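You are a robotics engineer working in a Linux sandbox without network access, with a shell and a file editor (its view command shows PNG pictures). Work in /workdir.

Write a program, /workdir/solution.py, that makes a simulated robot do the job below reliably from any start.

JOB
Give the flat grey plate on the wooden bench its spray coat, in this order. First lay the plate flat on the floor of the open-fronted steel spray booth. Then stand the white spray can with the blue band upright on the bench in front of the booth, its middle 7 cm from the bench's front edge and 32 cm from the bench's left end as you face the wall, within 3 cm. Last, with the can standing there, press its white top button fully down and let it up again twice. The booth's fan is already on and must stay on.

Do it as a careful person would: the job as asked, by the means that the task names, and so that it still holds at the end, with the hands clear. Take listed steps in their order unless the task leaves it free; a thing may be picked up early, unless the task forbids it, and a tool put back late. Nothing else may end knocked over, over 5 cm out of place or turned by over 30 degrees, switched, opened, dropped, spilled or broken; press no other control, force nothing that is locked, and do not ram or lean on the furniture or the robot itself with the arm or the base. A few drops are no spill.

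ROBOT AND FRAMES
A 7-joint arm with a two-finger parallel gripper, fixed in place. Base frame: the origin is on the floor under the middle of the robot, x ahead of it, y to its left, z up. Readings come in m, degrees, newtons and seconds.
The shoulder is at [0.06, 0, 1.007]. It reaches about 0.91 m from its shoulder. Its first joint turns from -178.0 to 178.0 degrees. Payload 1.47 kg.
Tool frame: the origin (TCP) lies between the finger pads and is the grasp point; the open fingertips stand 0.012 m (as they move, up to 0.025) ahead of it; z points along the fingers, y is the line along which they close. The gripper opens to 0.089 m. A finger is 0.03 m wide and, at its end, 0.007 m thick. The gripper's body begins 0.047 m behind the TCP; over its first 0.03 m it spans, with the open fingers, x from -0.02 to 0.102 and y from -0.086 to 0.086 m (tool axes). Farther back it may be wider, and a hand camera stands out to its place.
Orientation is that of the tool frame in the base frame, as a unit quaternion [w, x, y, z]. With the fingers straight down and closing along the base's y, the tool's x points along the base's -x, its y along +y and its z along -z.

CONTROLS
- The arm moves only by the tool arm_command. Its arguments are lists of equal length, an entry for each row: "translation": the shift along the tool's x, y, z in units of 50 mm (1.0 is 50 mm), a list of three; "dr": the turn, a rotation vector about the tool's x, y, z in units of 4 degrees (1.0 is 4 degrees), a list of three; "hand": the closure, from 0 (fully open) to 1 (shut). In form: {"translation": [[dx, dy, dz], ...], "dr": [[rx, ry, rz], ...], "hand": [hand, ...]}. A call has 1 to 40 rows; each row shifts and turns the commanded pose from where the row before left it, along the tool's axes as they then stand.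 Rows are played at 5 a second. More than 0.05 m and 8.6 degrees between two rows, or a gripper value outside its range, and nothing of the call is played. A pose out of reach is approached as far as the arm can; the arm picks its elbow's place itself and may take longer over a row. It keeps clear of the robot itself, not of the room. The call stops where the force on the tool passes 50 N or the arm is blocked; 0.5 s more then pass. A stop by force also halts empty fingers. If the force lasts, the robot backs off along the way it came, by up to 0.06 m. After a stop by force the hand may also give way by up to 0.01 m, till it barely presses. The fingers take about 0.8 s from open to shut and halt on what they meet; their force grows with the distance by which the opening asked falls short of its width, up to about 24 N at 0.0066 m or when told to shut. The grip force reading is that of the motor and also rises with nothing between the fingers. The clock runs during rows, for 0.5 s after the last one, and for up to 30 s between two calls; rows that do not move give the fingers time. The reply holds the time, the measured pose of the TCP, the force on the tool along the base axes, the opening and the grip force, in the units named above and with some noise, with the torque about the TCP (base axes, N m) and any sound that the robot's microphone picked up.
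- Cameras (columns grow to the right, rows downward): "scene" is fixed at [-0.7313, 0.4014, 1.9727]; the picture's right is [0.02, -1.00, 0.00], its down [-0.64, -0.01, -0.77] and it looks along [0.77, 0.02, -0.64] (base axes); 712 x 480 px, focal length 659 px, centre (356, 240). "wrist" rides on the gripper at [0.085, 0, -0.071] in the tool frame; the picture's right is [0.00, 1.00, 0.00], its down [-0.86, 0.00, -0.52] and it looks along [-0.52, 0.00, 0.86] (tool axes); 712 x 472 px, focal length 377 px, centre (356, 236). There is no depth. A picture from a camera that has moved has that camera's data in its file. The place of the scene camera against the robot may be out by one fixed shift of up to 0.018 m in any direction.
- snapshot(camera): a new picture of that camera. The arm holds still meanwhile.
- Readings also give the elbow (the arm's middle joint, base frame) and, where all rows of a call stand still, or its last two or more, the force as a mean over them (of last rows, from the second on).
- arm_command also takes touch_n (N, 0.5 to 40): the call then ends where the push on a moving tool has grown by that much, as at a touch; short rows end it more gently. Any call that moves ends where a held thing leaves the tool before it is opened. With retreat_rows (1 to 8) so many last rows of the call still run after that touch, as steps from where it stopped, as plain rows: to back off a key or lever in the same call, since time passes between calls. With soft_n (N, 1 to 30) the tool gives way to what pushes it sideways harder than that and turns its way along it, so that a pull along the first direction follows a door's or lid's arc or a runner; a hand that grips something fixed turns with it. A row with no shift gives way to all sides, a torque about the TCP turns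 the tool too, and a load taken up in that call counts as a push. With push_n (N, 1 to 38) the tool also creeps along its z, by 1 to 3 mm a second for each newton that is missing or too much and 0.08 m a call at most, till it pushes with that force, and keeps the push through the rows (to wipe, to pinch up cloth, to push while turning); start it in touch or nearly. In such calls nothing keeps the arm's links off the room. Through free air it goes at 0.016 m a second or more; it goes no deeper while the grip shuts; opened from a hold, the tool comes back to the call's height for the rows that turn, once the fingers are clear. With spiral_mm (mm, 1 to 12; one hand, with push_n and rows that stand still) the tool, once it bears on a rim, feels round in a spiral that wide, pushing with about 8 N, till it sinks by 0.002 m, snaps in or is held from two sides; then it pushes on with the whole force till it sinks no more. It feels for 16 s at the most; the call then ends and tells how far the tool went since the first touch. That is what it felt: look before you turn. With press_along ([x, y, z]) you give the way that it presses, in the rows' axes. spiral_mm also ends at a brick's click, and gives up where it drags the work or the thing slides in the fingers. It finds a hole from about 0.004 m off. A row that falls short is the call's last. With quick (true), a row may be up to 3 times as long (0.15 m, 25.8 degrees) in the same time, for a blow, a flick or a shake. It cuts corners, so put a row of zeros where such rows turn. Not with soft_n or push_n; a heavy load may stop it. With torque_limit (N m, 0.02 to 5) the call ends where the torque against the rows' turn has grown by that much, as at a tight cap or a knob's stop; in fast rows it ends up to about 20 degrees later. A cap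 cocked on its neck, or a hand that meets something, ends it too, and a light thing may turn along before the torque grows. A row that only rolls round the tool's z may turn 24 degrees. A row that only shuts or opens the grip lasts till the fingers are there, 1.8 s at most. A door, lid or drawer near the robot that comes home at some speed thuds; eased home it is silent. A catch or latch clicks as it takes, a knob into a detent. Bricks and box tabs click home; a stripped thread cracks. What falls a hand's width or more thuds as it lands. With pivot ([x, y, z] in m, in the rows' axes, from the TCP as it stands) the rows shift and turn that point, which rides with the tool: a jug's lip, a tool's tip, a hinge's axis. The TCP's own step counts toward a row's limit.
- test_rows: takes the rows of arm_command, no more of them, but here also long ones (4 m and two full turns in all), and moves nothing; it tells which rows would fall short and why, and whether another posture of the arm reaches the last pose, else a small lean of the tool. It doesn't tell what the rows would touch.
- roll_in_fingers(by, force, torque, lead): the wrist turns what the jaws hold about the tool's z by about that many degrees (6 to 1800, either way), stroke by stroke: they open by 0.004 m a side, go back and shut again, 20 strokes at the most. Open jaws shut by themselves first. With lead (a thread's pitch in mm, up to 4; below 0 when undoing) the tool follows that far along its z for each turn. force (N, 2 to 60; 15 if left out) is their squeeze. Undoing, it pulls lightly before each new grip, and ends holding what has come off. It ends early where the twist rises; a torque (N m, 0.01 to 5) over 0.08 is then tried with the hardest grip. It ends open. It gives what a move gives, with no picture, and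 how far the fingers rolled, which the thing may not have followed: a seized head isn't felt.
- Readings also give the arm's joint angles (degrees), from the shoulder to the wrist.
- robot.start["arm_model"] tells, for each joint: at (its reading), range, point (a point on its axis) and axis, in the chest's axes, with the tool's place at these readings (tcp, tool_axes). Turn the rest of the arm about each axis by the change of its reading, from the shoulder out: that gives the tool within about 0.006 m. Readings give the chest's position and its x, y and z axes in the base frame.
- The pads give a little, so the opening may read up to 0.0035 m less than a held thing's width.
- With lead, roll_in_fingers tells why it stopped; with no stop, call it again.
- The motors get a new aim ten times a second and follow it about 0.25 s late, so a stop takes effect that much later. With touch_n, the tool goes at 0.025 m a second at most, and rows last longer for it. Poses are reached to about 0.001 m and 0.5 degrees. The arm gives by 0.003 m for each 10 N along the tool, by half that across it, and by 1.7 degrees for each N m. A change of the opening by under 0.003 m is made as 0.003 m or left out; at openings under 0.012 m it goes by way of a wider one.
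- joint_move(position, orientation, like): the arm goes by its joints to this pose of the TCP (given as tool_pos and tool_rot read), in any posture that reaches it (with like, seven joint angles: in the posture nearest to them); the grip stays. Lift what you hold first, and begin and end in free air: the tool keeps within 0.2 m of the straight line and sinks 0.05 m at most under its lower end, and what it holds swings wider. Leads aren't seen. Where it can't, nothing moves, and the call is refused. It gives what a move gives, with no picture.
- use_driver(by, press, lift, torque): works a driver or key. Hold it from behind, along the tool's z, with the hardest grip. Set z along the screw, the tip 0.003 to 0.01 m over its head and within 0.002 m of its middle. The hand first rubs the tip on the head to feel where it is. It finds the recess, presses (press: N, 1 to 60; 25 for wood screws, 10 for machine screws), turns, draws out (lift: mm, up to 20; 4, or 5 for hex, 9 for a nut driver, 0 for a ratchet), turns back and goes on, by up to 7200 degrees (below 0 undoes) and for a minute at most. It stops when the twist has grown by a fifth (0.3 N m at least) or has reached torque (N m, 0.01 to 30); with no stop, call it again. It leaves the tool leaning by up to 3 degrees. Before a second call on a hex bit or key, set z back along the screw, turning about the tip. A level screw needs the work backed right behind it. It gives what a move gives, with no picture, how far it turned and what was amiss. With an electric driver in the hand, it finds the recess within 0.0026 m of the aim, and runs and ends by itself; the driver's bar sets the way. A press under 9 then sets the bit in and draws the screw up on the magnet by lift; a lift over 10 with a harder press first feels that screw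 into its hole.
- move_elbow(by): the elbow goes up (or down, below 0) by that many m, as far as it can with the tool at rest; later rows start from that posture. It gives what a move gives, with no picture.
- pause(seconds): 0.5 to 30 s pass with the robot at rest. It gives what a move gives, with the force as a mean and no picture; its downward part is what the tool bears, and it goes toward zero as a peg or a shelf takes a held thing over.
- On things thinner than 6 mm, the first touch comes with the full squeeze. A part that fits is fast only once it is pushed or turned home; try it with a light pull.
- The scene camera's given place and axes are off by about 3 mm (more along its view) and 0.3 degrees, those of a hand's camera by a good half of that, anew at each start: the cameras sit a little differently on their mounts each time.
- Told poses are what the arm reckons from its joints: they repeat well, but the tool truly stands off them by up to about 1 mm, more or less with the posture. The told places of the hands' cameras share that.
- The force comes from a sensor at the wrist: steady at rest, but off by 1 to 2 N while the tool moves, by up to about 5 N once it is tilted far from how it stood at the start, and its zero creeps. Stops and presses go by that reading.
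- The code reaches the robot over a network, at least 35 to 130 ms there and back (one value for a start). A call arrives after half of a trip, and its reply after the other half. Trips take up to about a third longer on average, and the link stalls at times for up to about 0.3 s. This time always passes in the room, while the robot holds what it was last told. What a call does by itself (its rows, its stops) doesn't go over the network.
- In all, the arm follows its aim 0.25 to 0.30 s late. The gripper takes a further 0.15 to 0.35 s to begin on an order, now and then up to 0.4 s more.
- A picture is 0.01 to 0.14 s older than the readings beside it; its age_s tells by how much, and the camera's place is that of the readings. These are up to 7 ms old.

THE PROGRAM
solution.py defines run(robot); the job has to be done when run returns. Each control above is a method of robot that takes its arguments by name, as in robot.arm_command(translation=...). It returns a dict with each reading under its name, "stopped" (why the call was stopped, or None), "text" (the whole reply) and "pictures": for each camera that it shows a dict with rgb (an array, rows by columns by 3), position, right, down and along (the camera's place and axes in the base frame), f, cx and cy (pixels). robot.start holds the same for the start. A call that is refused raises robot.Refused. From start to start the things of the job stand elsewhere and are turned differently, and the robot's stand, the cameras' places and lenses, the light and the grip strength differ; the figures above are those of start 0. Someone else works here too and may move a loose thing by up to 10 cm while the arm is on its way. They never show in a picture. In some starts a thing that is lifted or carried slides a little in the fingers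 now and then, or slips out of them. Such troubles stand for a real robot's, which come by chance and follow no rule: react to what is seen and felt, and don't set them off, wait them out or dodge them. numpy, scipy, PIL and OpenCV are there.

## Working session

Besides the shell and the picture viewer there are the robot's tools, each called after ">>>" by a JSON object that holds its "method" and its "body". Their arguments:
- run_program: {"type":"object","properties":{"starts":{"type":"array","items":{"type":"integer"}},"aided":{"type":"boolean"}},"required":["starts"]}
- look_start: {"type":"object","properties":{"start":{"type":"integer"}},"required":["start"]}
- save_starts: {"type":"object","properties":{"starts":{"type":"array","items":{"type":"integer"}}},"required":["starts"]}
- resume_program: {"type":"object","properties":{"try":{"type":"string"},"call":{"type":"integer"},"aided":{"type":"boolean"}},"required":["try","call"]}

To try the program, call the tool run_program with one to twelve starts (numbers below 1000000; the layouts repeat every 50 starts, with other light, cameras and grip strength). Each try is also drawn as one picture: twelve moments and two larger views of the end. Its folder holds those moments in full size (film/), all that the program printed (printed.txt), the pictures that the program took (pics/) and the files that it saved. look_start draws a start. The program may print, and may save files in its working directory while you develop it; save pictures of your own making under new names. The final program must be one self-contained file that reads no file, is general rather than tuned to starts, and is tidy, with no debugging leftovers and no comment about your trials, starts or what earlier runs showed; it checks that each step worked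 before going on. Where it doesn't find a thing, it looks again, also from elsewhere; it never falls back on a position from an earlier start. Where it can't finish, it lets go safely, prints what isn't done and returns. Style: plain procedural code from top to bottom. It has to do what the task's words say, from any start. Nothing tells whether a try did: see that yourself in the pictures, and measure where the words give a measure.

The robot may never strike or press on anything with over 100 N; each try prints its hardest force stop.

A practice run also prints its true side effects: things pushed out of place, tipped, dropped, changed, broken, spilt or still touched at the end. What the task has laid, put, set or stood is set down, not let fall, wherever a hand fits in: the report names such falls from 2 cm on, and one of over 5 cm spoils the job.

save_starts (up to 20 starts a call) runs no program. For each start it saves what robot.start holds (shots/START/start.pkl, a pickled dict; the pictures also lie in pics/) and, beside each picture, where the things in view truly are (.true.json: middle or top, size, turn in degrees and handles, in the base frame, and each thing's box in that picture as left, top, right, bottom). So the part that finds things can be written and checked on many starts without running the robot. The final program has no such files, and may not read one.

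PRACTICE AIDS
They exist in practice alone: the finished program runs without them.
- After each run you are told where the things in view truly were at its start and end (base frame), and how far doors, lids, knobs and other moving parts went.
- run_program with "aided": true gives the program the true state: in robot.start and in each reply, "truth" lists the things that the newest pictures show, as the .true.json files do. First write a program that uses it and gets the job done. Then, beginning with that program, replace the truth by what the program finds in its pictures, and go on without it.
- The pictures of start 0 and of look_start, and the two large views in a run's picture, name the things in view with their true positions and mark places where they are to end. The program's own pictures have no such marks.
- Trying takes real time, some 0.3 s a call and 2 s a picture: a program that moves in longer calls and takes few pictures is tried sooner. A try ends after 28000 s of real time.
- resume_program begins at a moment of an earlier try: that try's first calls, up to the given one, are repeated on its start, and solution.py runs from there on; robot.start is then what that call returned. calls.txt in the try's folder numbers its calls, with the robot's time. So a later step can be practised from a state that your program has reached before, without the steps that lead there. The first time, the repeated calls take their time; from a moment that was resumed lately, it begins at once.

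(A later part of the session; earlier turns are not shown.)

```bash
cd /workdir/dev; ls; cat p1_head.py; cat p2_arm.py
```

```text
aid1.py
canov.py
common.py
crop.py
dbg.py
diag.py
emu.py
fake.py
fk.sh
kin0.py
kin1.py
lay.py
lib.py
mk.sh
ov.py
p1_head.py
p2_arm.py
p2_old.py
p3_see.py
p4_job.py
sheet.py
sph.py
stats.py
t_bench.py
t_can.py
t_dbg.py
t_fing.py
t_log.py
t_ov.py
whole.py
x_jm.py
xbase.py
"""Give the grey plate its spray coat: plate into the booth, can onto its spot, two presses.

All places are in the bench frame: the origin is the front left corner of the bench top,
u runs along the front edge, v toward the wall, z up. A tool pose is
[u, v, z, yaw, lean]: the fingers close along a level line, the camera side of the
hand faces yaw (degrees from u), and the fingers lean that way by lean degrees.
A station is a pose followed by the seven joint angles that reach it.
"""
from types import SimpleNamespace

import cv2
import numpy as np
from scipy.optimize import least_squares
from scipy.sparse.csgraph import dijkstra
from scipy.spatial.transform import Rotation

# The furniture, as boxes (low corner, high corner).
BENCH_HEIGHT = 0.90
BENCH = ((0.0, 0.0, -0.04), (1.30, 0.61, 0.0))
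BOOTH = ((0.07, 0.18, 0.0), (0.57, 0.58, 0.394))
CABINET = ((0.80, 0.24, 0.0), (1.22, 0.56, 0.37))
BOOTH_ROOF = ((0.07, 0.18, 0.39), (0.57, 0.58, 0.394))
WALL = ((-1.0, 0.62, 0.0), (1.6, 0.7, 1.0))
BOOTH_FLOOR = 0.004
FURNITURE_EDGES = [
    ((0, 0, -0.002), (1.30, 0, -0.002)), ((0, 0, 0), (0, 0.3, 0)), ((1.30, 0, 0), (1.30, 0.3, 0)),
    ((0.07, 0.18, 0.002), (0.57, 0.18, 0.002)), ((0.07, 0.18, 0), (0.07, 0.18, 0.3)),
    ((0.57, 0.18, 0), (0.57, 0.18, 0.3)), ((0.57, 0.18, 0), (0.57, 0.5, 0)),
    ((0.80, 0.24, 0), (1.22, 0.24, 0)), ((0.80, 0.24, 0), (0.80, 0.5, 0)),
]
# Warmth, yellowness and brightness of each kind of surface: three means, then three spreads.
SURFACE_LOOKS = np.array([
    (0.55, 1.00, 0.45, 0.18, 0.05, 0.20),   # anything else
    (0.63, 1.03, 0.74, 0.06, 0.03, 0.14),   # wood
    (0.22, 1.04, 0.33, 0.12, 0.04, 0.18),   # inside of the booth
    (0.45, 1.04, 0.43, 0.20, 0.05, 0.15),   # outside of the booth
    (0.28, 1.02, 0.72, 0.15, 0.03, 0.22),   # cabinet
    (0.72, 1.13, 0.70, 0.06, 0.04, 0.18),   # wall
])
FIXTURES = [
    ((-0.02, 0.0, -0.9), (1.32, 0.61, 0.0)),      # bench
    ((0.07, 0.18, 0.0), (0.075, 0.6, 0.4)),       # booth, left wall
    ((0.565, 0.18, 0.0), (0.57, 0.6, 0.4)),       # booth, right wall
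    ((0.07, 0.18, 0.388), (0.57, 0.6, 2.0)),      # booth, roof and all above it
    ((0.18, 0.165, 0.39), (0.45, 0.3, 0.5)),      # fan panel
    ((0.36, 0.135, 0.41), (0.44, 0.2, 0.47)),     # fan switch
    ((0.797, 0.218, 0.0), (1.22, 0.6, 2.0)),      # cabinet with its door and button
    ((1.13, 0.14, 0.14), (1.21, 0.3, 0.32)),      # cabinet handle
    ((-1.0, 0.54, -0.9), (2.0, 1.0, 2.0)),        # wall
    ((-1.0, -2.0, -0.9), (-0.06, 1.0, 2.0)),      # neighbours on the left
    ((1.36, -2.0, -0.9), (2.0, 1.0, 2.0)),        # neighbours on the right
]

# The things of the job and where they go.
PLATE_LENGTH, PLATE_WIDTH, PLATE_HEIGHT, PLATE_BEVEL = 0.130, 0.085, 0.008, 0.003
CAN_RADIUS, BAND_LOW, BAND_HIGH, CAN_SHOULDER = 0.033, 0.124, 0.150, 0.161
NECK_RADIUS, NECK_HEIGHT = 0.014, 0.184
BUTTON_RADIUS, BUTTON_TOP, BUTTON_TRAVEL = 0.008, 0.204, 0.004
PLATE_SPOT = np.array([0.33, 0.355])
CAN_SPOT = np.array([0.32, 0.07])
PARKING = np.array([0.09, 0.085])
SURVEY_STOPS = (0.25, 0.6, 0.95)
CARRY_HEIGHT = 0.017
PLATE_LOOK_HEIGHT = 0.035
TRIES = 8

# The arm: each link's offset and twist, how readings become angles, and the joints' ranges.
LINK_OFFSETS = np.array([(0, 0, 0), (0, 0, 0), (0, -0.293, 0), (0.0525, 0, 0),
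                         (0.0775, -0.3425, 0), (0, 0, 0), (0.076, 0.097, 0)])
LINK_TWISTS = Rotation.from_euler("x", [[0], [-90], [90], [90], [90], [90], [-90]], degrees=True).as_matrix()
JOINT_SIGNS = np.array([1, 1, 1, -1, 1, 1, 1])
JOINT_ZEROS = np.array([0, 0, 0, 180, 0, 0, 0])
JOINT_LOW = np.array([-168, -95, -168, 30, -168, 15, -168])
JOINT_HIGH = np.array([168, 95, 168, 166, 168, 165, 168])
FLANGE_TO_TCP = 0.15
SHOULDER_AHEAD = 0.06
MAST = [((-0.10, 0.17, 0.7), (-0.10, 0.17, 1.5), 0.025)]
MAST += [((-0.07, y, 1.51), (-0.07, y, 1.51), 0.052) for y in (0.115, 0.17, 0.225)]
OPEN_GAP, TIP_OPEN, TIP_SHUT = 0.0888, 0.012, 0.025
OPEN, PLATE_CLOSURE, CAN_CLOSURE, SHUT = 0.0, 0.15, 0.40, 1.0

# Balls that cover the arm from the elbow on: link (7 is the tool), middle, radius.
ARM_BALLS = [
    (2, (0.0525, 0, 0), 0.06), (3, (0, 0, 0.06), 0.062), (3, (0.06, -0.06, 0.045), 0.058),
    (3, (0.0775, -0.13, 0), 0.055), (4, (0, 0, -0.16), 0.052), (4, (0, -0.03, -0.11), 0.048),
    (4, (0, -0.05, -0.055), 0.042), (4, (0, -0.05, 0), 0.048), (5, (0, 0, 0), 0.052),
    (5, (0.04, 0, 0), 0.054), (5, (0.076, 0, 0), 0.05), (5, (0.076, 0.05, 0), 0.046),
    (7, (0, 0, -0.16), 0.05), (7, (0, 0, -0.12), 0.042), (7, (0, 0.025, -0.08), 0.032),
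    (7, (0, -0.025, -0.08), 0.032), (7, (0, 0.064, -0.055), 0.022), (7, (0, -0.064, -0.055), 0.022),
    (7, (0.087, 0, -0.078), 0.026), (7, (0.06, 0, -0.11), 0.018), (7, (-0.042, 0, -0.10), 0.024),
]
FINGER_BALLS = [(7, (0, 0.047, -0.003), 0.017), (7, (0, -0.047, -0.003), 0.017)]

# The hand camera in the tool frame, the open fingers' inner edges, and the pixels that a finger hides.
CAMERA_PLACE = np.array([0.085, 0, -0.071])
CAMERA_AXES = np.array([(0, 1, 0), (-0.856, 0, -0.517), (-0.517, 0, 0.856)])
FINGER_EDGES = [((0.012, 0.0444, 0.010), (-0.010, 0.0444, 0.010)),
                ((-0.0137, 0.0444, 0.004), (-0.0137, 0.0444, -0.014)),
                ((0.016, 0.047, 0.009), (0.016, 0.051, 0.009))]
FINGER_OUTLINE = np.array([(152, 54), (192, 54), (285, 185), (356, 210), (356, 240), (150, 240), (128, 135)])

cell = SimpleNamespace()
rng = np.random.default_rng(0)


class Trouble(Exception):
    """A step did not work out."""


# ---------------------------------------------------------------- geometry and planning

def wrap(angle, period=360):
    return (angle + period / 2) % period - period / 2


def heading(yaw):
    return np.array([np.cos(np.radians(yaw)), np.sin(np.radians(yaw)), 0.0])


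def tool_axes(pose):
    pose = np.asarray(pose, float)
    angles = np.stack([pose[..., 3], -pose[..., 4], np.full(pose.shape[:-1], 180.0)], -1)
    return Rotation.from_euler("ZYX", angles, degrees=True).as_matrix()


def shifted(pose, along=0.0, up=0.0):
    """The pose moved along its fingers and upward."""
    return np.r_[pose[:3] + along * tool_axes(pose)[:, 2] + (0, 0, up), pose[3:]]


def set_bench(corner, yaw):
    """Place the bench frame in the robot's base frame."""
    cell.origin, cell.yaw = np.array([corner[0], corner[1], BENCH_HEIGHT]), yaw
    cell.axes = Rotation.from_euler("z", yaw, degrees=True).as_matrix()
    cell.shoulder = to_bench(np.array(cell.reading["chest position"]) + (SHOULDER_AHEAD, 0, 0))


def to_bench(point):
    return (np.asarray(point, float) - cell.origin) @ cell.axes


def bearing(point):
    """The direction from the shoulder to a point."""
    return np.degrees(np.arctan2(point[1] - cell.shoulder[1], point[0] - cell.shoulder[0]))


def tool_frame():
    w, x, y, z = cell.reading["tool_rot"]
    return to_bench(cell.reading["tool_pos"]), cell.axes.T @ Rotation.from_quat([x, y, z, w]).as_matrix()


def tool_pose():
    """The measured pose, its yaw counted the way the last joint is wound."""
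    place, axes = tool_frame()
    yaw = np.degrees(np.arctan2(axes[0, 1], -axes[1, 1]))
    lean = np.degrees(np.arctan2(axes[2, 0], -axes[2, 2]))
    wound = bearing(place) - cell.reading["joint angles"][6]
    return np.r_[place, wound + wrap(yaw - wound), lean]


def link_frames(joints):
    """Origins and axes of the seven links and the tool, for many postures at once."""
    angles = np.radians(JOINT_ZEROS + JOINT_SIGNS * joints)
    spin = np.zeros(joints.shape + (3, 3))
    spin[..., 0, 0] = spin[..., 1, 1] = np.cos(angles)
    spin[..., 1, 0] = np.sin(angles)
    spin[..., 0, 1] = -spin[..., 1, 0]
    spin[..., 2, 2] = 1
    origin, axes = np.tile(cell.shoulder, (len(joints), 1)), cell.axes.T
    origins, frames = [], []
    for k in range(7):
        origin = origin + axes @ LINK_OFFSETS[k]
        axes = axes @ LINK_TWISTS[k] @ spin[:, k]
        origins.append(origin)
        frames.append(axes)
    return np.stack(origins + [origin + FLANGE_TO_TCP * axes[:, :, 2]], 1), np.stack(frames + [axes], 1)


def follow(joints, poses, rounds):
    """The postures that reach the poses with the least joint motion, and by how much they miss."""
    wanted = tool_axes(poses)
    for _ in range(rounds):
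        origins, frames = link_frames(joints)
        turn = Rotation.from_matrix(wanted @ frames[:, 7].transpose(0, 2, 1)).as_rotvec()
        error = np.hstack([poses[:, :3] - origins[:, 7], turn])
        axes = frames[:, :7, :, 2] * JOINT_SIGNS[:, None]
        rates = np.concatenate([np.cross(axes, origins[:, 7:] - origins[:, :7]), axes], 2)
        gram = rates.transpose(0, 2, 1) @ rates + 1e-4 * np.eye(6)
        step = np.degrees(rates @ np.linalg.solve(gram, error[..., None]))[..., 0]
        joints = joints + step / np.maximum(1, np.abs(step).max(1, keepdims=True) / 25)
    return joints, np.linalg.norm(error[:, :3], axis=1) + 0.2 * np.linalg.norm(turn, axis=1)


def clearance(joints, things, load=()):
    """The least distance from the arm and its load to the room, for many postures.

    Things are rounded boxes (low corner, high corner, radius); the load is a list of balls.
    """
    origins, frames = link_frames(joints)
    links, middles, radii = (np.array(column) for column in zip(*ARM_BALLS, *FINGER_BALLS, *load))
    points = origins[:, links] + np.einsum("nbij,bj->nbi", frames[:, links], middles)
    robot = [(to_bench(low), to_bench(high), radius) for low, high, radius in MAST]
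    robot.append((cell.shoulder - (0, 0, 1), cell.shoulder, 0.07))
    solids = [(*box, 0.0) for box in FIXTURES] + robot + list(things)
    low, high, rounding = (np.array(column) for column in zip(*solids))
    outside = np.maximum(np.maximum(low - points[:, :, None], points[:, :, None] - high), 0)
    gaps = np.sqrt(np.einsum("nbsi,nbsi->nbs", outside, outside)) - rounding - radii[:, None]
    gaps[:, len(ARM_BALLS):, 0] = 1.0  # fingers and load may come down to the bench
    return gaps.min((1, 2))


def joint_room(joints):
    return np.minimum(joints - JOINT_LOW, JOINT_HIGH - joints).min(1)


def strain(joints, miss, things, load=(), least_gap=0.007):
    """How cramped postures are, by clearance, joint room and elbow height; infinite where unusable."""
    gap, room = clearance(joints, things, load), joint_room(joints)
    elbow_rise = link_frames(joints)[0][:, 3, 2] - cell.shoulder[2]
    shortfalls = np.maximum([(0.045 - gap) / 0.02, (22 - room) / 15, (0.15 - elbow_rise) / 0.15], 0)
    return np.where((gap > least_gap) & (room > 0) & (miss < 0.002), (shortfalls ** 2).sum(0), np.inf)


def slide(joints, firsts, lasts, things, least_gap=0.007):
    """The greatest strain on short straight moves in rows, where the arm places its elbow itself."""
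    worst = np.zeros(len(joints))
    for share in (0.25, 0.5, 0.75, 1):
        joints, miss = follow(joints, firsts + share * (lasts - firsts), 3)
        worst = np.maximum(worst, strain(joints, miss, things, least_gap=least_gap))
    return worst


def swing_elbow(joints):
    return joints + rng.normal(0, (35, 0, 30, 0, 15, 0, 15), joints.shape)


def goals_at(poses, dislikes, things, load=(), then=None):
    """The least costly stations at the poses, with the elbow in various places, and their costs.

    then gives, for each pose, the end of the straight move that is to follow, and the things to mind on it.
    """
    poses = np.array(poses, float)
    wrists = poses[:, :3] - 0.25 * tool_axes(poses)[:, :, 2]
    out = bearing(poses.T) + wrap(bearing(wrists.T) - bearing(poses.T))
    joints = np.tile([0.0, -10, 0, 110, 0, 80, 0], (len(poses), 1))
    joints[:, 0], joints[:, 6] = wrap(out + cell.yaw), out - poses[:, 3]
    joints = follow(joints, poses, 14)[0]
    which = np.tile(np.arange(len(poses)), max(10, 600 // len(poses)))
    joints, miss = follow(swing_elbow(joints[which]), poses[which], 9)
    costs = strain(joints, miss, things, load)
    if then is not None:
        costs = np.maximum(costs, slide(joints, poses[which], np.array(then[0])[which], then[1]))
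    costs += np.array(dislikes)[which]
    best = np.argsort(costs + rng.uniform(0, 0.8, len(costs)))[:40]
    best = best[np.isfinite(costs[best])]
    return np.c_[poses[which], joints][best], costs[best]


def leg_length(step):
    """The length of a step between stations, with turns of the tool and the joints counted as way."""
    way = np.linalg.norm(step[..., :3], axis=-1) + 0.0015 * np.abs(step[..., 3:5]).sum(-1)
    return np.maximum(way, 0.003 * np.abs(step[..., 5:]).max(-1))


def make_leg(first, last, things, load, least_gap):
    """Closely spaced stations on the straight line between two stations, and the cost of that way."""
    count = int(leg_length(last - first) / 0.022) + 1
    stations = np.linspace(first, last, count + 1)
    stations[:, 5:], miss = follow(stations[:, 5:], stations[:, :5], 5)
    steps = leg_length(np.diff(stations, axis=0))
    cost = steps @ (1 + strain(stations[1:, 5:], miss[1:], things, load, least_gap)) + 0.05
    return stations[1:], cost if steps.max() < 0.04 else np.inf


def sample_vias(here, goals, load, count):
    """Random stations between here and the goals; a load stays level and over the bench."""
    ends = goals[rng.integers(len(goals), size=count)]
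    shares = rng.uniform(-0.3, 1.3, (count, 1)) + rng.normal(0, 0.25, (count, 1)) * (np.arange(12) >= 3)
    vias = here + (ends - here) * shares.clip(0, 1)
    detours = rng.uniform((-0.12, -0.32, 0, -60, -25), (0.12, 0.08, 0.25, 60, 15), (count, 5))
    detours *= rng.random((count, 5)) < (0.4, 0.8, 0.6, 0.4, 0.4)
    vias[:, :5] += detours * ((1, 1, 0, 1, 0) if load else 1)
    if load:
        vias[:, 1] = np.maximum(vias[:, 1], rng.uniform(0.05, 0.1, count))
    vias[::2, 5:] = swing_elbow(vias[::2, 5:])
    vias[:, 5:], miss = follow(vias[:, 5:], vias[:, :5], 9)
    return vias[miss < 0.002]


def plan_route(goals, goal_costs, things, load=()):
    """Legs of stations to the cheapest goal, or None: a search over random vias that tests legs as needed."""
    here = np.r_[tool_pose(), cell.reading["joint angles"]]
    least_gap = min(0.005, clearance(here[None, 5:], things, load)[0] - 0.003)
    nodes = np.vstack([here, goals, sample_vias(here, goals, load, 400)])
    strains = np.r_[0, strain(nodes[1:, 5:], 0, things, load)]
    nodes, strains = nodes[np.isfinite(strains)], strains[np.isfinite(strains)]
    lengths = leg_length(nodes[:, None] - nodes)
    hopes = lengths * (1.2 + lengths + (strains[:, None] + strains) / 2) + 0.05
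    known, legs = np.full(hopes.shape, np.inf), {}
    for turn in range(400):
        settle = turn >= 40 and np.isfinite(dijkstra(known, indices=0)[1:len(goals) + 1].min())
        totals, before = dijkstra(known if settle else hopes, indices=0, return_predecessors=True)
        path = [1 + np.argmin(totals[1:len(goals) + 1] + goal_costs)]
        if not np.isfinite(totals[path[0]]):
            break
        while path[0]:
            path.insert(0, before[path[0]])
        pairs = list(zip(path, path[1:]))
        if all(pair in legs for pair in pairs):
            return [legs[pair] for pair in pairs]
        for pair in set(pairs) - set(legs):
            legs[pair], known[pair] = make_leg(*nodes[list(pair)], things, load, least_gap)
            hopes[pair] = known[pair]
    return None


# ---------------------------------------------------------------- moving

def play(keys, step, turn, **options):
    """Move through key poses in rows of at most step metres and turn degrees; return why it stopped."""
    last, (place, axes) = tool_pose(), tool_frame()
    shifts, turns = [], []
    for key in keys:
        change = key - last
        count = int(max(np.linalg.norm(change[:3]) / step, np.linalg.norm(change[3:]) / turn)) + 1
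        for k in range(1, count + 1):
            pose = last + change * k / count
            shifts.append(((pose[:3] - place) @ axes / 0.05).tolist())
            turns.append((Rotation.from_matrix(axes.T @ tool_axes(pose)).as_rotvec(degrees=True) / 4).tolist())
            place, axes = pose[:3], tool_axes(pose)
        last = key
    shifts.append([0.0] * 3)
    turns.append([0.0] * 3)
    for k in range(0, len(shifts), 40):
        cell.reading = cell.robot.arm_command(translation=shifts[k:k + 40], dr=turns[k:k + 40],
                                              hand=[cell.hand] * len(shifts[k:k + 40]), **options)
        if cell.reading["stopped"] or "out of reach" in cell.reading["text"]:
            return cell.reading["stopped"] or "out of reach"
    return None


def set_hand(closure):
    cell.hand = closure
    cell.reading = cell.robot.arm_command(translation=[[0, 0, 0]] * 5, dr=[[0, 0, 0]] * 5, hand=[closure] * 5)


def force_up():
    """The mean upward force on the resting tool."""
    cell.reading = cell.robot.pause(seconds=0.5)
    return cell.reading["wrist_force"][2]


def slide_to(pose, things):
    """Move straight to a nearby pose if the way is free; say whether the hand got there."""
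    free = slide(np.array([cell.reading["joint angles"]]), tool_pose()[None], pose[None], things, 0.002)
    return np.isfinite(free[0]) and not play([pose], 0.012, 4)


def hop(station):
    """Go by the joints to a nearby station; return why it stopped."""
    x, y, z, w = Rotation.from_matrix(cell.axes @ tool_axes(station[:5])).as_quat().tolist()
    try:
        cell.reading = cell.robot.joint_move(position=(cell.origin + cell.axes @ station[:3]).tolist(),
                                             orientation=[w, x, y, z], like=station[5:].tolist())
    except cell.robot.Refused as refusal:
        return str(refusal)
    return cell.reading["stopped"]


def travel(poses, dislikes, things, then=None):
    """Take the empty hand on a free route to the best of the poses, and return that one."""
    for _ in range(4):
        goals, costs = goals_at(poses, dislikes, things, then=then)
        route = plan_route(goals, costs, things) if len(goals) else None
        if route is None:
            continue
        stops = [station for leg in route for k, (station, gap) in enumerate(zip(leg, clearance(leg[:, 5:], things)))
                 if gap < 0.03 or (len(leg) - k) % 4 == 1]
        if not any(hop(station) for station in stops):
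            return stops[-1][:5]
    raise Trouble("the hand found no free way")
```

```bash
cd /workdir/dev; cat p3_see.py
```

```text
# ---------------------------------------------------------------- pictures

def make_view(picture, on_hand):
    """A smoothed picture with its camera, and a mask of what the fingers leave free."""
    image = cv2.GaussianBlur(np.asarray(picture["rgb"], np.float32), (0, 0), 0.9)
    free = np.pad(np.ones(np.array(image.shape[:2]) - 6, np.float32), 3)
    if on_hand:
        for side in (-1, 1):
            cv2.fillPoly(free, [np.int32(FINGER_OUTLINE * (side, 1) + (picture["cx"], picture["cy"]))], 0)
    return SimpleNamespace(image=image, free=free, on_hand=on_hand, f=picture["f"],
                           centre=np.array([picture["cx"], picture["cy"]]) - 0.5,
                           place=np.array(picture["position"]),
                           axes=np.array([picture["right"], picture["down"], picture["along"]]))


def look(camera="wrist"):
    return make_view(cell.robot.snapshot(camera=camera)["pictures"][camera], camera == "wrist")


def eye(view):
    return to_bench(view.place + view.on_hand * cell.camera_shift @ view.axes)


def project(view, points):
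    local = (points - eye(view)) @ (view.axes @ cell.axes).T
    return view.centre + view.f * local[..., :2] / np.maximum(local[..., 2:], 1e-4)


def sample(image, pixels):
    """The image at a table of pixels; zero outside it."""
    return cv2.remap(image, np.float32(pixels.clip(-99, 9999)), None, cv2.INTER_LINEAR)


def warmth(colours):
    """0 for grey, about 0.6 for wood, below 0 for blue."""
    return 1 - (colours[..., 2] + 4) / (colours[..., 0] + 4)


def box_entry(start, ray, box):
    """How far along the rays they enter a box (infinite where they miss), and through which axis."""
    ray = np.where(np.abs(ray) < 1e-6, 1e-6, ray)
    ends = [[(corner[k] - start[..., k]) / ray[..., k] for corner in box] for k in range(3)]
    near = [np.minimum(*pair) for pair in ends]
    enter = np.maximum(np.maximum(near[0], near[1]), near[2])
    leave = np.minimum(np.minimum(np.maximum(*ends[0]), np.maximum(*ends[1])), np.maximum(*ends[2]))
    return np.where((enter < leave) & (enter > 0), enter, np.inf), near[1] == enter


def in_sight(view, points):
    """Which of a table of points show in the view, past the fingers, the booth's walls and the cabinet."""
    seen = sample(view.free, project(view, points)) > 0.99
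    for box in (*FIXTURES[1:3], BOOTH_ROOF, CABINET):
        seen &= box_entry(eye(view), points - eye(view), box)[0] > 0.97
    return seen


def fit_outline(outline, guess, views, reaches, slack, tint=0):
    """Pull an outline onto the edges in the views.

    outline(values, view) gives points, their tangents and which of them show. reaches are the
    search widths in pixels, slack is how far each value may stray at small cost, and tint
    gives edges of colour that much more weight than edges of brightness.
    Returns the values, the share of the shown points that lie on an edge, and how many show.
    """
    guess, values = np.array(guess, float), np.array(guess, float)

    def misfit(trial):
        parts = [((project(view, outline(trial, view)[0][used]) - edges) * normals).sum(1)
                 for view, used, edges, normals in matches]
        return np.concatenate(parts + [(trial - guess) / slack])

    for reach in reaches:
        matches, shown_count = [], 0
        for view in views:
            points, tangents, shown = outline(values, view)
            pixels = project(view, points)
            normals = (project(view, points + 1e-3 * tangents) - pixels)[:, ::-1] * (1, -1)
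            normals /= np.linalg.norm(normals, axis=1, keepdims=True) + 1e-9
            steps = np.arange(-reach - 2, reach + 3)
            lines = pixels[:, None] + steps[:, None] * normals[:, None]
            strips = sum(sample(view.image, lines + k * normals[:, None, ::-1] * (1, -1)) for k in (-2, 0, 2))
            strips = np.log(strips / 3 + 20)
            strips += tint * (strips - strips.mean(2, keepdims=True))
            slope = np.linalg.norm(strips[:, 2:] - strips[:, :-2], axis=2)
            peak = 1 + (slope[:, 1:-1] * (1 - 0.4 * (steps[2:-2] / reach) ** 2)).argmax(1)
            left, top, right = (slope[np.arange(len(peak)), peak + k] for k in (-1, 0, 1))
            offset = steps[peak + 1] + (0.5 * (right - left) / np.maximum(2 * top - left - right, 1e-6)).clip(-1, 1)
            used = shown & (top > 0.05) & (top >= left) & (top >= right)
            matches.append((view, used, (pixels + offset[:, None] * normals)[used], normals[used]))
            shown_count += shown.sum()
        values = least_squares(misfit, values, x_scale=slack, loss="cauchy", f_scale=max(1, reach / 6)).x
    on_edge = np.sum(np.abs(misfit(values)[:-len(values)]) < 2)
    return values, on_edge / max(shown_count, 1), shown_count


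def line_points(lines, spacing):
    """Points along straight lines, and their tangents."""
    points, tangents = [], []
    for first, last in np.array(lines, float):
        length = np.linalg.norm(last - first)
        count = int(round(length / spacing))
        points.append(first + np.outer((np.arange(count) + 0.5) / count, last - first))
        tangents.append(np.tile((last - first) / length, (count, 1)))
    return np.vstack(points), np.vstack(tangents)


def peaks(scores, places, count, apart):
    """The indices of the best scores that lie apart from each other."""
    scores, found = scores.copy(), []
    for _ in range(count):
        found.append(scores.argmax())
        scores[np.linalg.norm(places - places[found[-1]], axis=1) < apart] = -np.inf
    return found


# ---------------------------------------------------------------- finding the bench

def surface_odds(view, spacing):
    """Rays through a grid of pixels, and the log odds that each shows each kind of surface."""
    rows, columns = np.nonzero(view.free[spacing // 2::spacing, spacing // 2::spacing])
    pixels = np.stack([columns, rows], 1) * spacing + spacing // 2
    colours = cv2.blur(view.image, (5, 5))[pixels[:, 1], pixels[:, 0]]
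    warm = warmth(colours)
    looks = np.stack([warm, (colours[:, 1] + 4) / (colours[:, 0] + 4) + 0.45 * warm, colours[:, 0] / 255], 1)
    means, spreads = SURFACE_LOOKS[:, None, :3], SURFACE_LOOKS[:, None, 3:]
    density = np.exp(-0.5 * (((looks - means) / spreads) ** 2).sum(2)) / spreads.prod(2)
    rays = np.c_[(pixels - view.centre) / view.f, np.ones(len(pixels))] @ view.axes
    return rays, np.log(density + 15)


def bench_scores(samples, yaw, shoulders):
    """How well the colours agree with the bench at one yaw, for many places of the shoulder beside it."""
    axes = Rotation.from_euler("z", yaw, degrees=True).as_matrix()
    foot = np.array(cell.reading["chest position"]) * (1, 1, 0) + (SHOULDER_AHEAD, 0, BENCH_HEIGHT)
    scores = np.zeros(len(shoulders))
    for view, (rays, odds) in samples:
        start, rays = np.float32(shoulders + (view.place - foot) @ axes)[:, None], np.float32(rays @ axes)
        nearest = np.full((len(shoulders), len(rays)), np.inf, np.float32)
        gain = np.broadcast_to(odds[0], nearest.shape)
        for box, front, rest in ((BENCH, 1, 1), (BOOTH, 2, 3), (CABINET, 4, 4), (WALL, 5, 5)):
            distance, by_front = box_entry(start, rays, box)
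            gain = np.where(distance < nearest, np.where(by_front, odds[front], odds[rest]), gain)
            nearest = np.minimum(nearest, distance)
        scores += gain.mean(1)
    return [(score, yaw, place, foot - axes @ place) for score, place in zip(scores, shoulders)]


def guess_bench(views):
    """Search all places and turns of the bench for the one that explains the views' colours best."""
    samples = [(view, surface_odds(view, 28)) for view in views]
    places = np.mgrid[0:1.3:0.05, -0.65:-0.1:0.05, 0:1].reshape(3, -1).T
    tops = [max(bench_scores(samples, yaw, places), key=lambda top: top[0]) for yaw in range(0, 360, 6)]
    samples = [(view, surface_odds(view, 12)) for view in views]
    around = np.mgrid[-2:3, -2:3, 0:1].reshape(3, -1).T
    tops = sorted(tops, key=lambda top: -top[0])[:3]
    for step, turn in ((0.025, 3), (0.012, 1.5), (0.006, 0.7)):
        tops = [max((top for k in range(-2, 3) for top in bench_scores(samples, yaw + k * turn, place + step * around)),
                    key=lambda top: top[0]) for _, yaw, place, _ in tops]
    _, yaw, _, corner = max(tops, key=lambda top: top[0])
    set_bench(corner, yaw)


def fit_bench(views):
    """Refine the bench frame on the edges of the bench, the booth and the cabinet; say if they fit."""
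    points, tangents = line_points(FURNITURE_EDGES, 0.012)
    shown = {id(view): in_sight(view, points[None])[0] for view in views}

    def outline(values, view):
        turn = Rotation.from_euler("z", values[2], degrees=True).as_matrix()
        return points @ turn.T + (values[0], values[1], 0), tangents, shown[id(view)]

    (du, dv, turn), share, count = fit_outline(outline, (0, 0, 0), views, (16, 10, 6, 4), np.array([0.03, 0.03, 3]))
    set_bench(cell.origin + cell.axes @ (du, dv, 0), cell.yaw + turn)
    return share > 0.5 and count > 50


def calibrate_camera(views):
    """Find how the hand camera sits on its mount from where the open fingers show."""
    points, tangents = line_points([np.array(line) * (1, side, 1) for line in FINGER_EDGES for side in (-1, 1)], 0.002)

    def outline(values, view):
        to_room = view.axes @ cell.axes
        local = (points - CAMERA_PLACE) @ CAMERA_AXES.T - values
        return eye(view) + local @ to_room, tangents @ CAMERA_AXES.T @ to_room, np.ones(len(points), bool)

    shift, share, _ = fit_outline(outline, (0, 0, 0), views, (18, 8, 4), np.full(3, 0.003))
    if share > 0.5:
        cell.camera_shift = shift
    return share > 0.5


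# ---------------------------------------------------------------- finding the things

def can_outline(foot, view):
    """The rims of the button, the neck, the shoulder and the band, and the can's two flanks."""
    toward = eye(view) - foot
    angles = np.arctan2(toward[1], toward[0]) + np.radians(np.arange(0, 360, 10))
    rings = [(BUTTON_TOP - 0.001, BUTTON_RADIUS), (NECK_HEIGHT, NECK_RADIUS),
             (CAN_SHOULDER, CAN_RADIUS), (BAND_LOW, CAN_RADIUS)]
    flank = np.arccos(min(1.0, CAN_RADIUS / np.hypot(*toward[:2])))
    spots = [(height, radius, angle) for height, radius in rings for angle in angles]
    spots += [(height, CAN_RADIUS, angles[0] + side * flank) for height in np.arange(0.02, 0.15, 0.01) for side in (-1, 1)]
    height, radius, angle = np.array(spots).T
    points = np.stack([radius * np.cos(angle), radius * np.sin(angle), height], 1)
    tangents = np.stack([-np.sin(angle), np.cos(angle), 0 * angle], 1)
    on_flank = np.arange(len(spots)) >= len(rings) * len(angles)
    tangents[on_flank] = (0, 0, 1)
    shown = sample(view.free, project(view, foot + points)[None])[0] > 0.99
    shown &= (height > CAN_SHOULDER - 0.002) | (np.hypot(*toward[:2]) > 2 * CAN_RADIUS)
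    for level, width in rings[:3] + [(0.194, BUTTON_RADIUS), (0.1725, 0.0235)]:
        crossing = points + (toward - points) * ((level - height) / (toward[2] - height))[:, None]
        shown &= (level <= height) | (np.hypot(*crossing[:, :2].T) > width - 0.0003)
    return foot + points, tangents, shown


def can_ring(view, feet, height, radius, angles):
    """The colours on a ring round each of many supposed cans, at angles from the side that faces the camera."""
    angles = np.arctan2(*(eye(view) - feet)[:, 1::-1].T)[:, None] + np.radians(angles)
    ring = np.stack([radius * np.cos(angles), radius * np.sin(angles), np.full(angles.shape, height)], 2)
    return sample(view.image, project(view, feet[:, None] + ring))


def band_scores(view, feet):
    """How well a blue band of the right height shows over each foot."""
    heights = (BAND_LOW - 0.012, BAND_LOW + 0.005, BAND_HIGH - 0.005, BAND_HIGH + 0.01)
    colours = np.array([can_ring(view, feet, height, CAN_RADIUS, np.arange(-60, 61, 15)) for height in heights])
    return (-1, 1, 1, -1) @ (colours[..., 2] > 1.15 * colours[..., :2].max(3) + 4).mean(2)


def neck_scores(view, feet, margin):
    """How well a white neck on a darker shoulder shows over each foot."""
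    around = np.arange(0, 360, 20)
    white = np.minimum(can_ring(view, feet, BUTTON_TOP, 0.003, around),
                       can_ring(view, feet, NECK_HEIGHT, NECK_RADIUS - margin, around))
    dark = can_ring(view, feet, NECK_HEIGHT - margin, NECK_RADIUS + margin, around)
    return np.log((white[..., 2] + 30) / (dark[..., 2] + 30)).mean(1)


def find_can(view):
    """The middle of the upright can's foot, or None. It shows by its blue band or its white top."""
    feet = np.mgrid[0:1.3:0.005, -0.03:0.42:0.005, 0.004:1].reshape(3, -1).T
    feet = feet[in_sight(view, (feet + (0, 0, NECK_HEIGHT))[:, None])[:, 0]]
    if not len(feet):
        return None
    band, neck = band_scores(view, feet), neck_scores(view, feet, 0.004)
    guesses = [feet[k] for k in peaks(band, feet, 2, 0.03) if band[k] > 0.5]
    for k in peaks(neck, feet, 4 * view.on_hand, 0.02):
        nearby = feet[k] + 0.001 * np.mgrid[-6:7, -6:7, 0:1].reshape(3, -1).T
        guesses.append(nearby[neck_scores(view, nearby, 0.0015).argmax()])
    fits = []
    for foot in guesses:
        reach = int(np.clip(0.005 * view.f / np.linalg.norm(eye(view) - foot - (0, 0, NECK_HEIGHT)), 4, 12))
        slack = np.array([0.01, 0.01, 0.003 if view.on_hand else 0.0002])
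        fits.append(fit_outline(can_outline, foot, [view], (reach, reach // 2 + 2, 4), slack))
    fits = [fit for fit in fits if fit[1] > 0.55 and fit[2] > 50 and -0.012 < fit[0][2] < 0.025]
    return max(fits, key=lambda fit: fit[1] * fit[2])[0] if fits else None


def plate_outline(plate, view):
    """The four bevelled sides of the plate [u, v, z, yaw], each where it stands out farthest in the view."""
    axes = np.array([heading(plate[3]), heading(plate[3] + 90), (0, 0, 1)])
    corners = np.array([(1, 1, 0), (-1, 1, 0), (-1, -1, 0), (1, -1, 0)]) * (PLATE_LENGTH / 2, PLATE_WIDTH / 2, 0)
    points, tangents = line_points(list(zip(corners, np.roll(corners, -1, 0))), 0.005)
    points, tangents = plate[:3] + points @ axes, tangents @ axes
    inward = np.cross((0, 0, 1), tangents)
    insets = np.array([1, 0, 0, 1]) * PLATE_BEVEL
    heights = np.array([0, PLATE_BEVEL, PLATE_HEIGHT - PLATE_BEVEL, PLATE_HEIGHT])
    toward = eye(view) - points
    outermost = (((toward * inward).sum(1, keepdims=True) - insets) / (toward[:, 2:] - heights)).argmax(1)
    points += insets[outermost, None] * inward + heights[outermost, None] * (0, 0, 1)
    return points, tangents, sample(view.free, project(view, points)[None])[0] > 0.99


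def fit_plate(view, guess):
    reach = int(np.clip(0.005 * view.f / np.linalg.norm(eye(view) - guess[:3]), 4, 24))
    slack = np.array([0.01, 0.01, 0.001 if view.on_hand else 0.0002, 5])
    return fit_outline(plate_outline, guess, [view], (reach, reach // 2 + 2, 4), slack, tint=2)


def find_plate(view):
    """The flat plate as [u, v, z, yaw], or None: a grey rectangle of its size with four sharp sides."""
    step, middle = 0.0025, np.array([0.65, 0.25, PLATE_HEIGHT / 2])
    points = middle + step * np.stack(np.meshgrid(np.arange(-270, 270), np.arange(-130, 130), [0]), -1)[:, :, 0]
    colours, seen = sample(view.image, project(view, points)), np.float32(in_sight(view, points))
    grey = np.float32((np.abs(warmth(colours) - 0.15) < 0.3) & (colours[..., 2] > 35))
    top_view = np.dstack([np.log(colours + 20), seen, grey])
    length, width = round(PLATE_LENGTH / step), round(PLATE_WIDTH / step)
    if not seen.any():
        return None
    found = []
    for yaw in range(0, 180, 5):
        turn = np.array([heading(yaw)[:2], heading(yaw + 90)[:2]])
        cells = np.argwhere(seen)[::7, ::-1] @ turn.T
        first, size = cells.min(0) - length // 2, np.int32(np.ptp(cells, axis=0)) + length
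        turned = cv2.warpAffine(top_view, np.c_[turn, -first], tuple(size.tolist()))
        sides = []
        for axis, span, half in ((0, length, width // 2), (1, width, length // 2)):
            before, after = np.roll(turned, 1, axis), np.roll(turned, -1, axis)
            jump = (after - before)[..., :3] * (before[..., 3:4] * after[..., 3:4] > 0.99)
            jump = np.linalg.norm(cv2.blur(jump, (span // 2, 1) if axis == 0 else (1, span // 2)), axis=2)
            jump = np.sqrt(np.minimum(jump, 0.5))
            sides += [np.roll(jump, (a * half, b * span // 4), (axis, 1 - axis)) for a in (-1, 1) for b in (-1, 1)]
        score = np.mean(sides, 0) * cv2.blur(turned[..., 4] * turned[..., 3], (length - 4, width - 4))
        row, column = np.unravel_index(score.argmax(), score.shape)
        place = points[0, 0, :2] + step * (first + (column, row)) @ turn
        found.append((score.max(), *place, 0.0, yaw))
    found = np.array(found)
    fits = [fit_plate(view, found[k, 1:]) for k in peaks(found[:, 0], found[:, 1:] * (1, 1, 0, 0.002), 3, 0.02)]
    fits = [fit for fit in fits if fit[1] > 0.6 and fit[2] > 50 and -0.008 < fit[0][2] < 0.015]
    return max(fits, key=lambda fit: fit[1] * fit[2])[0] if fits else None
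```

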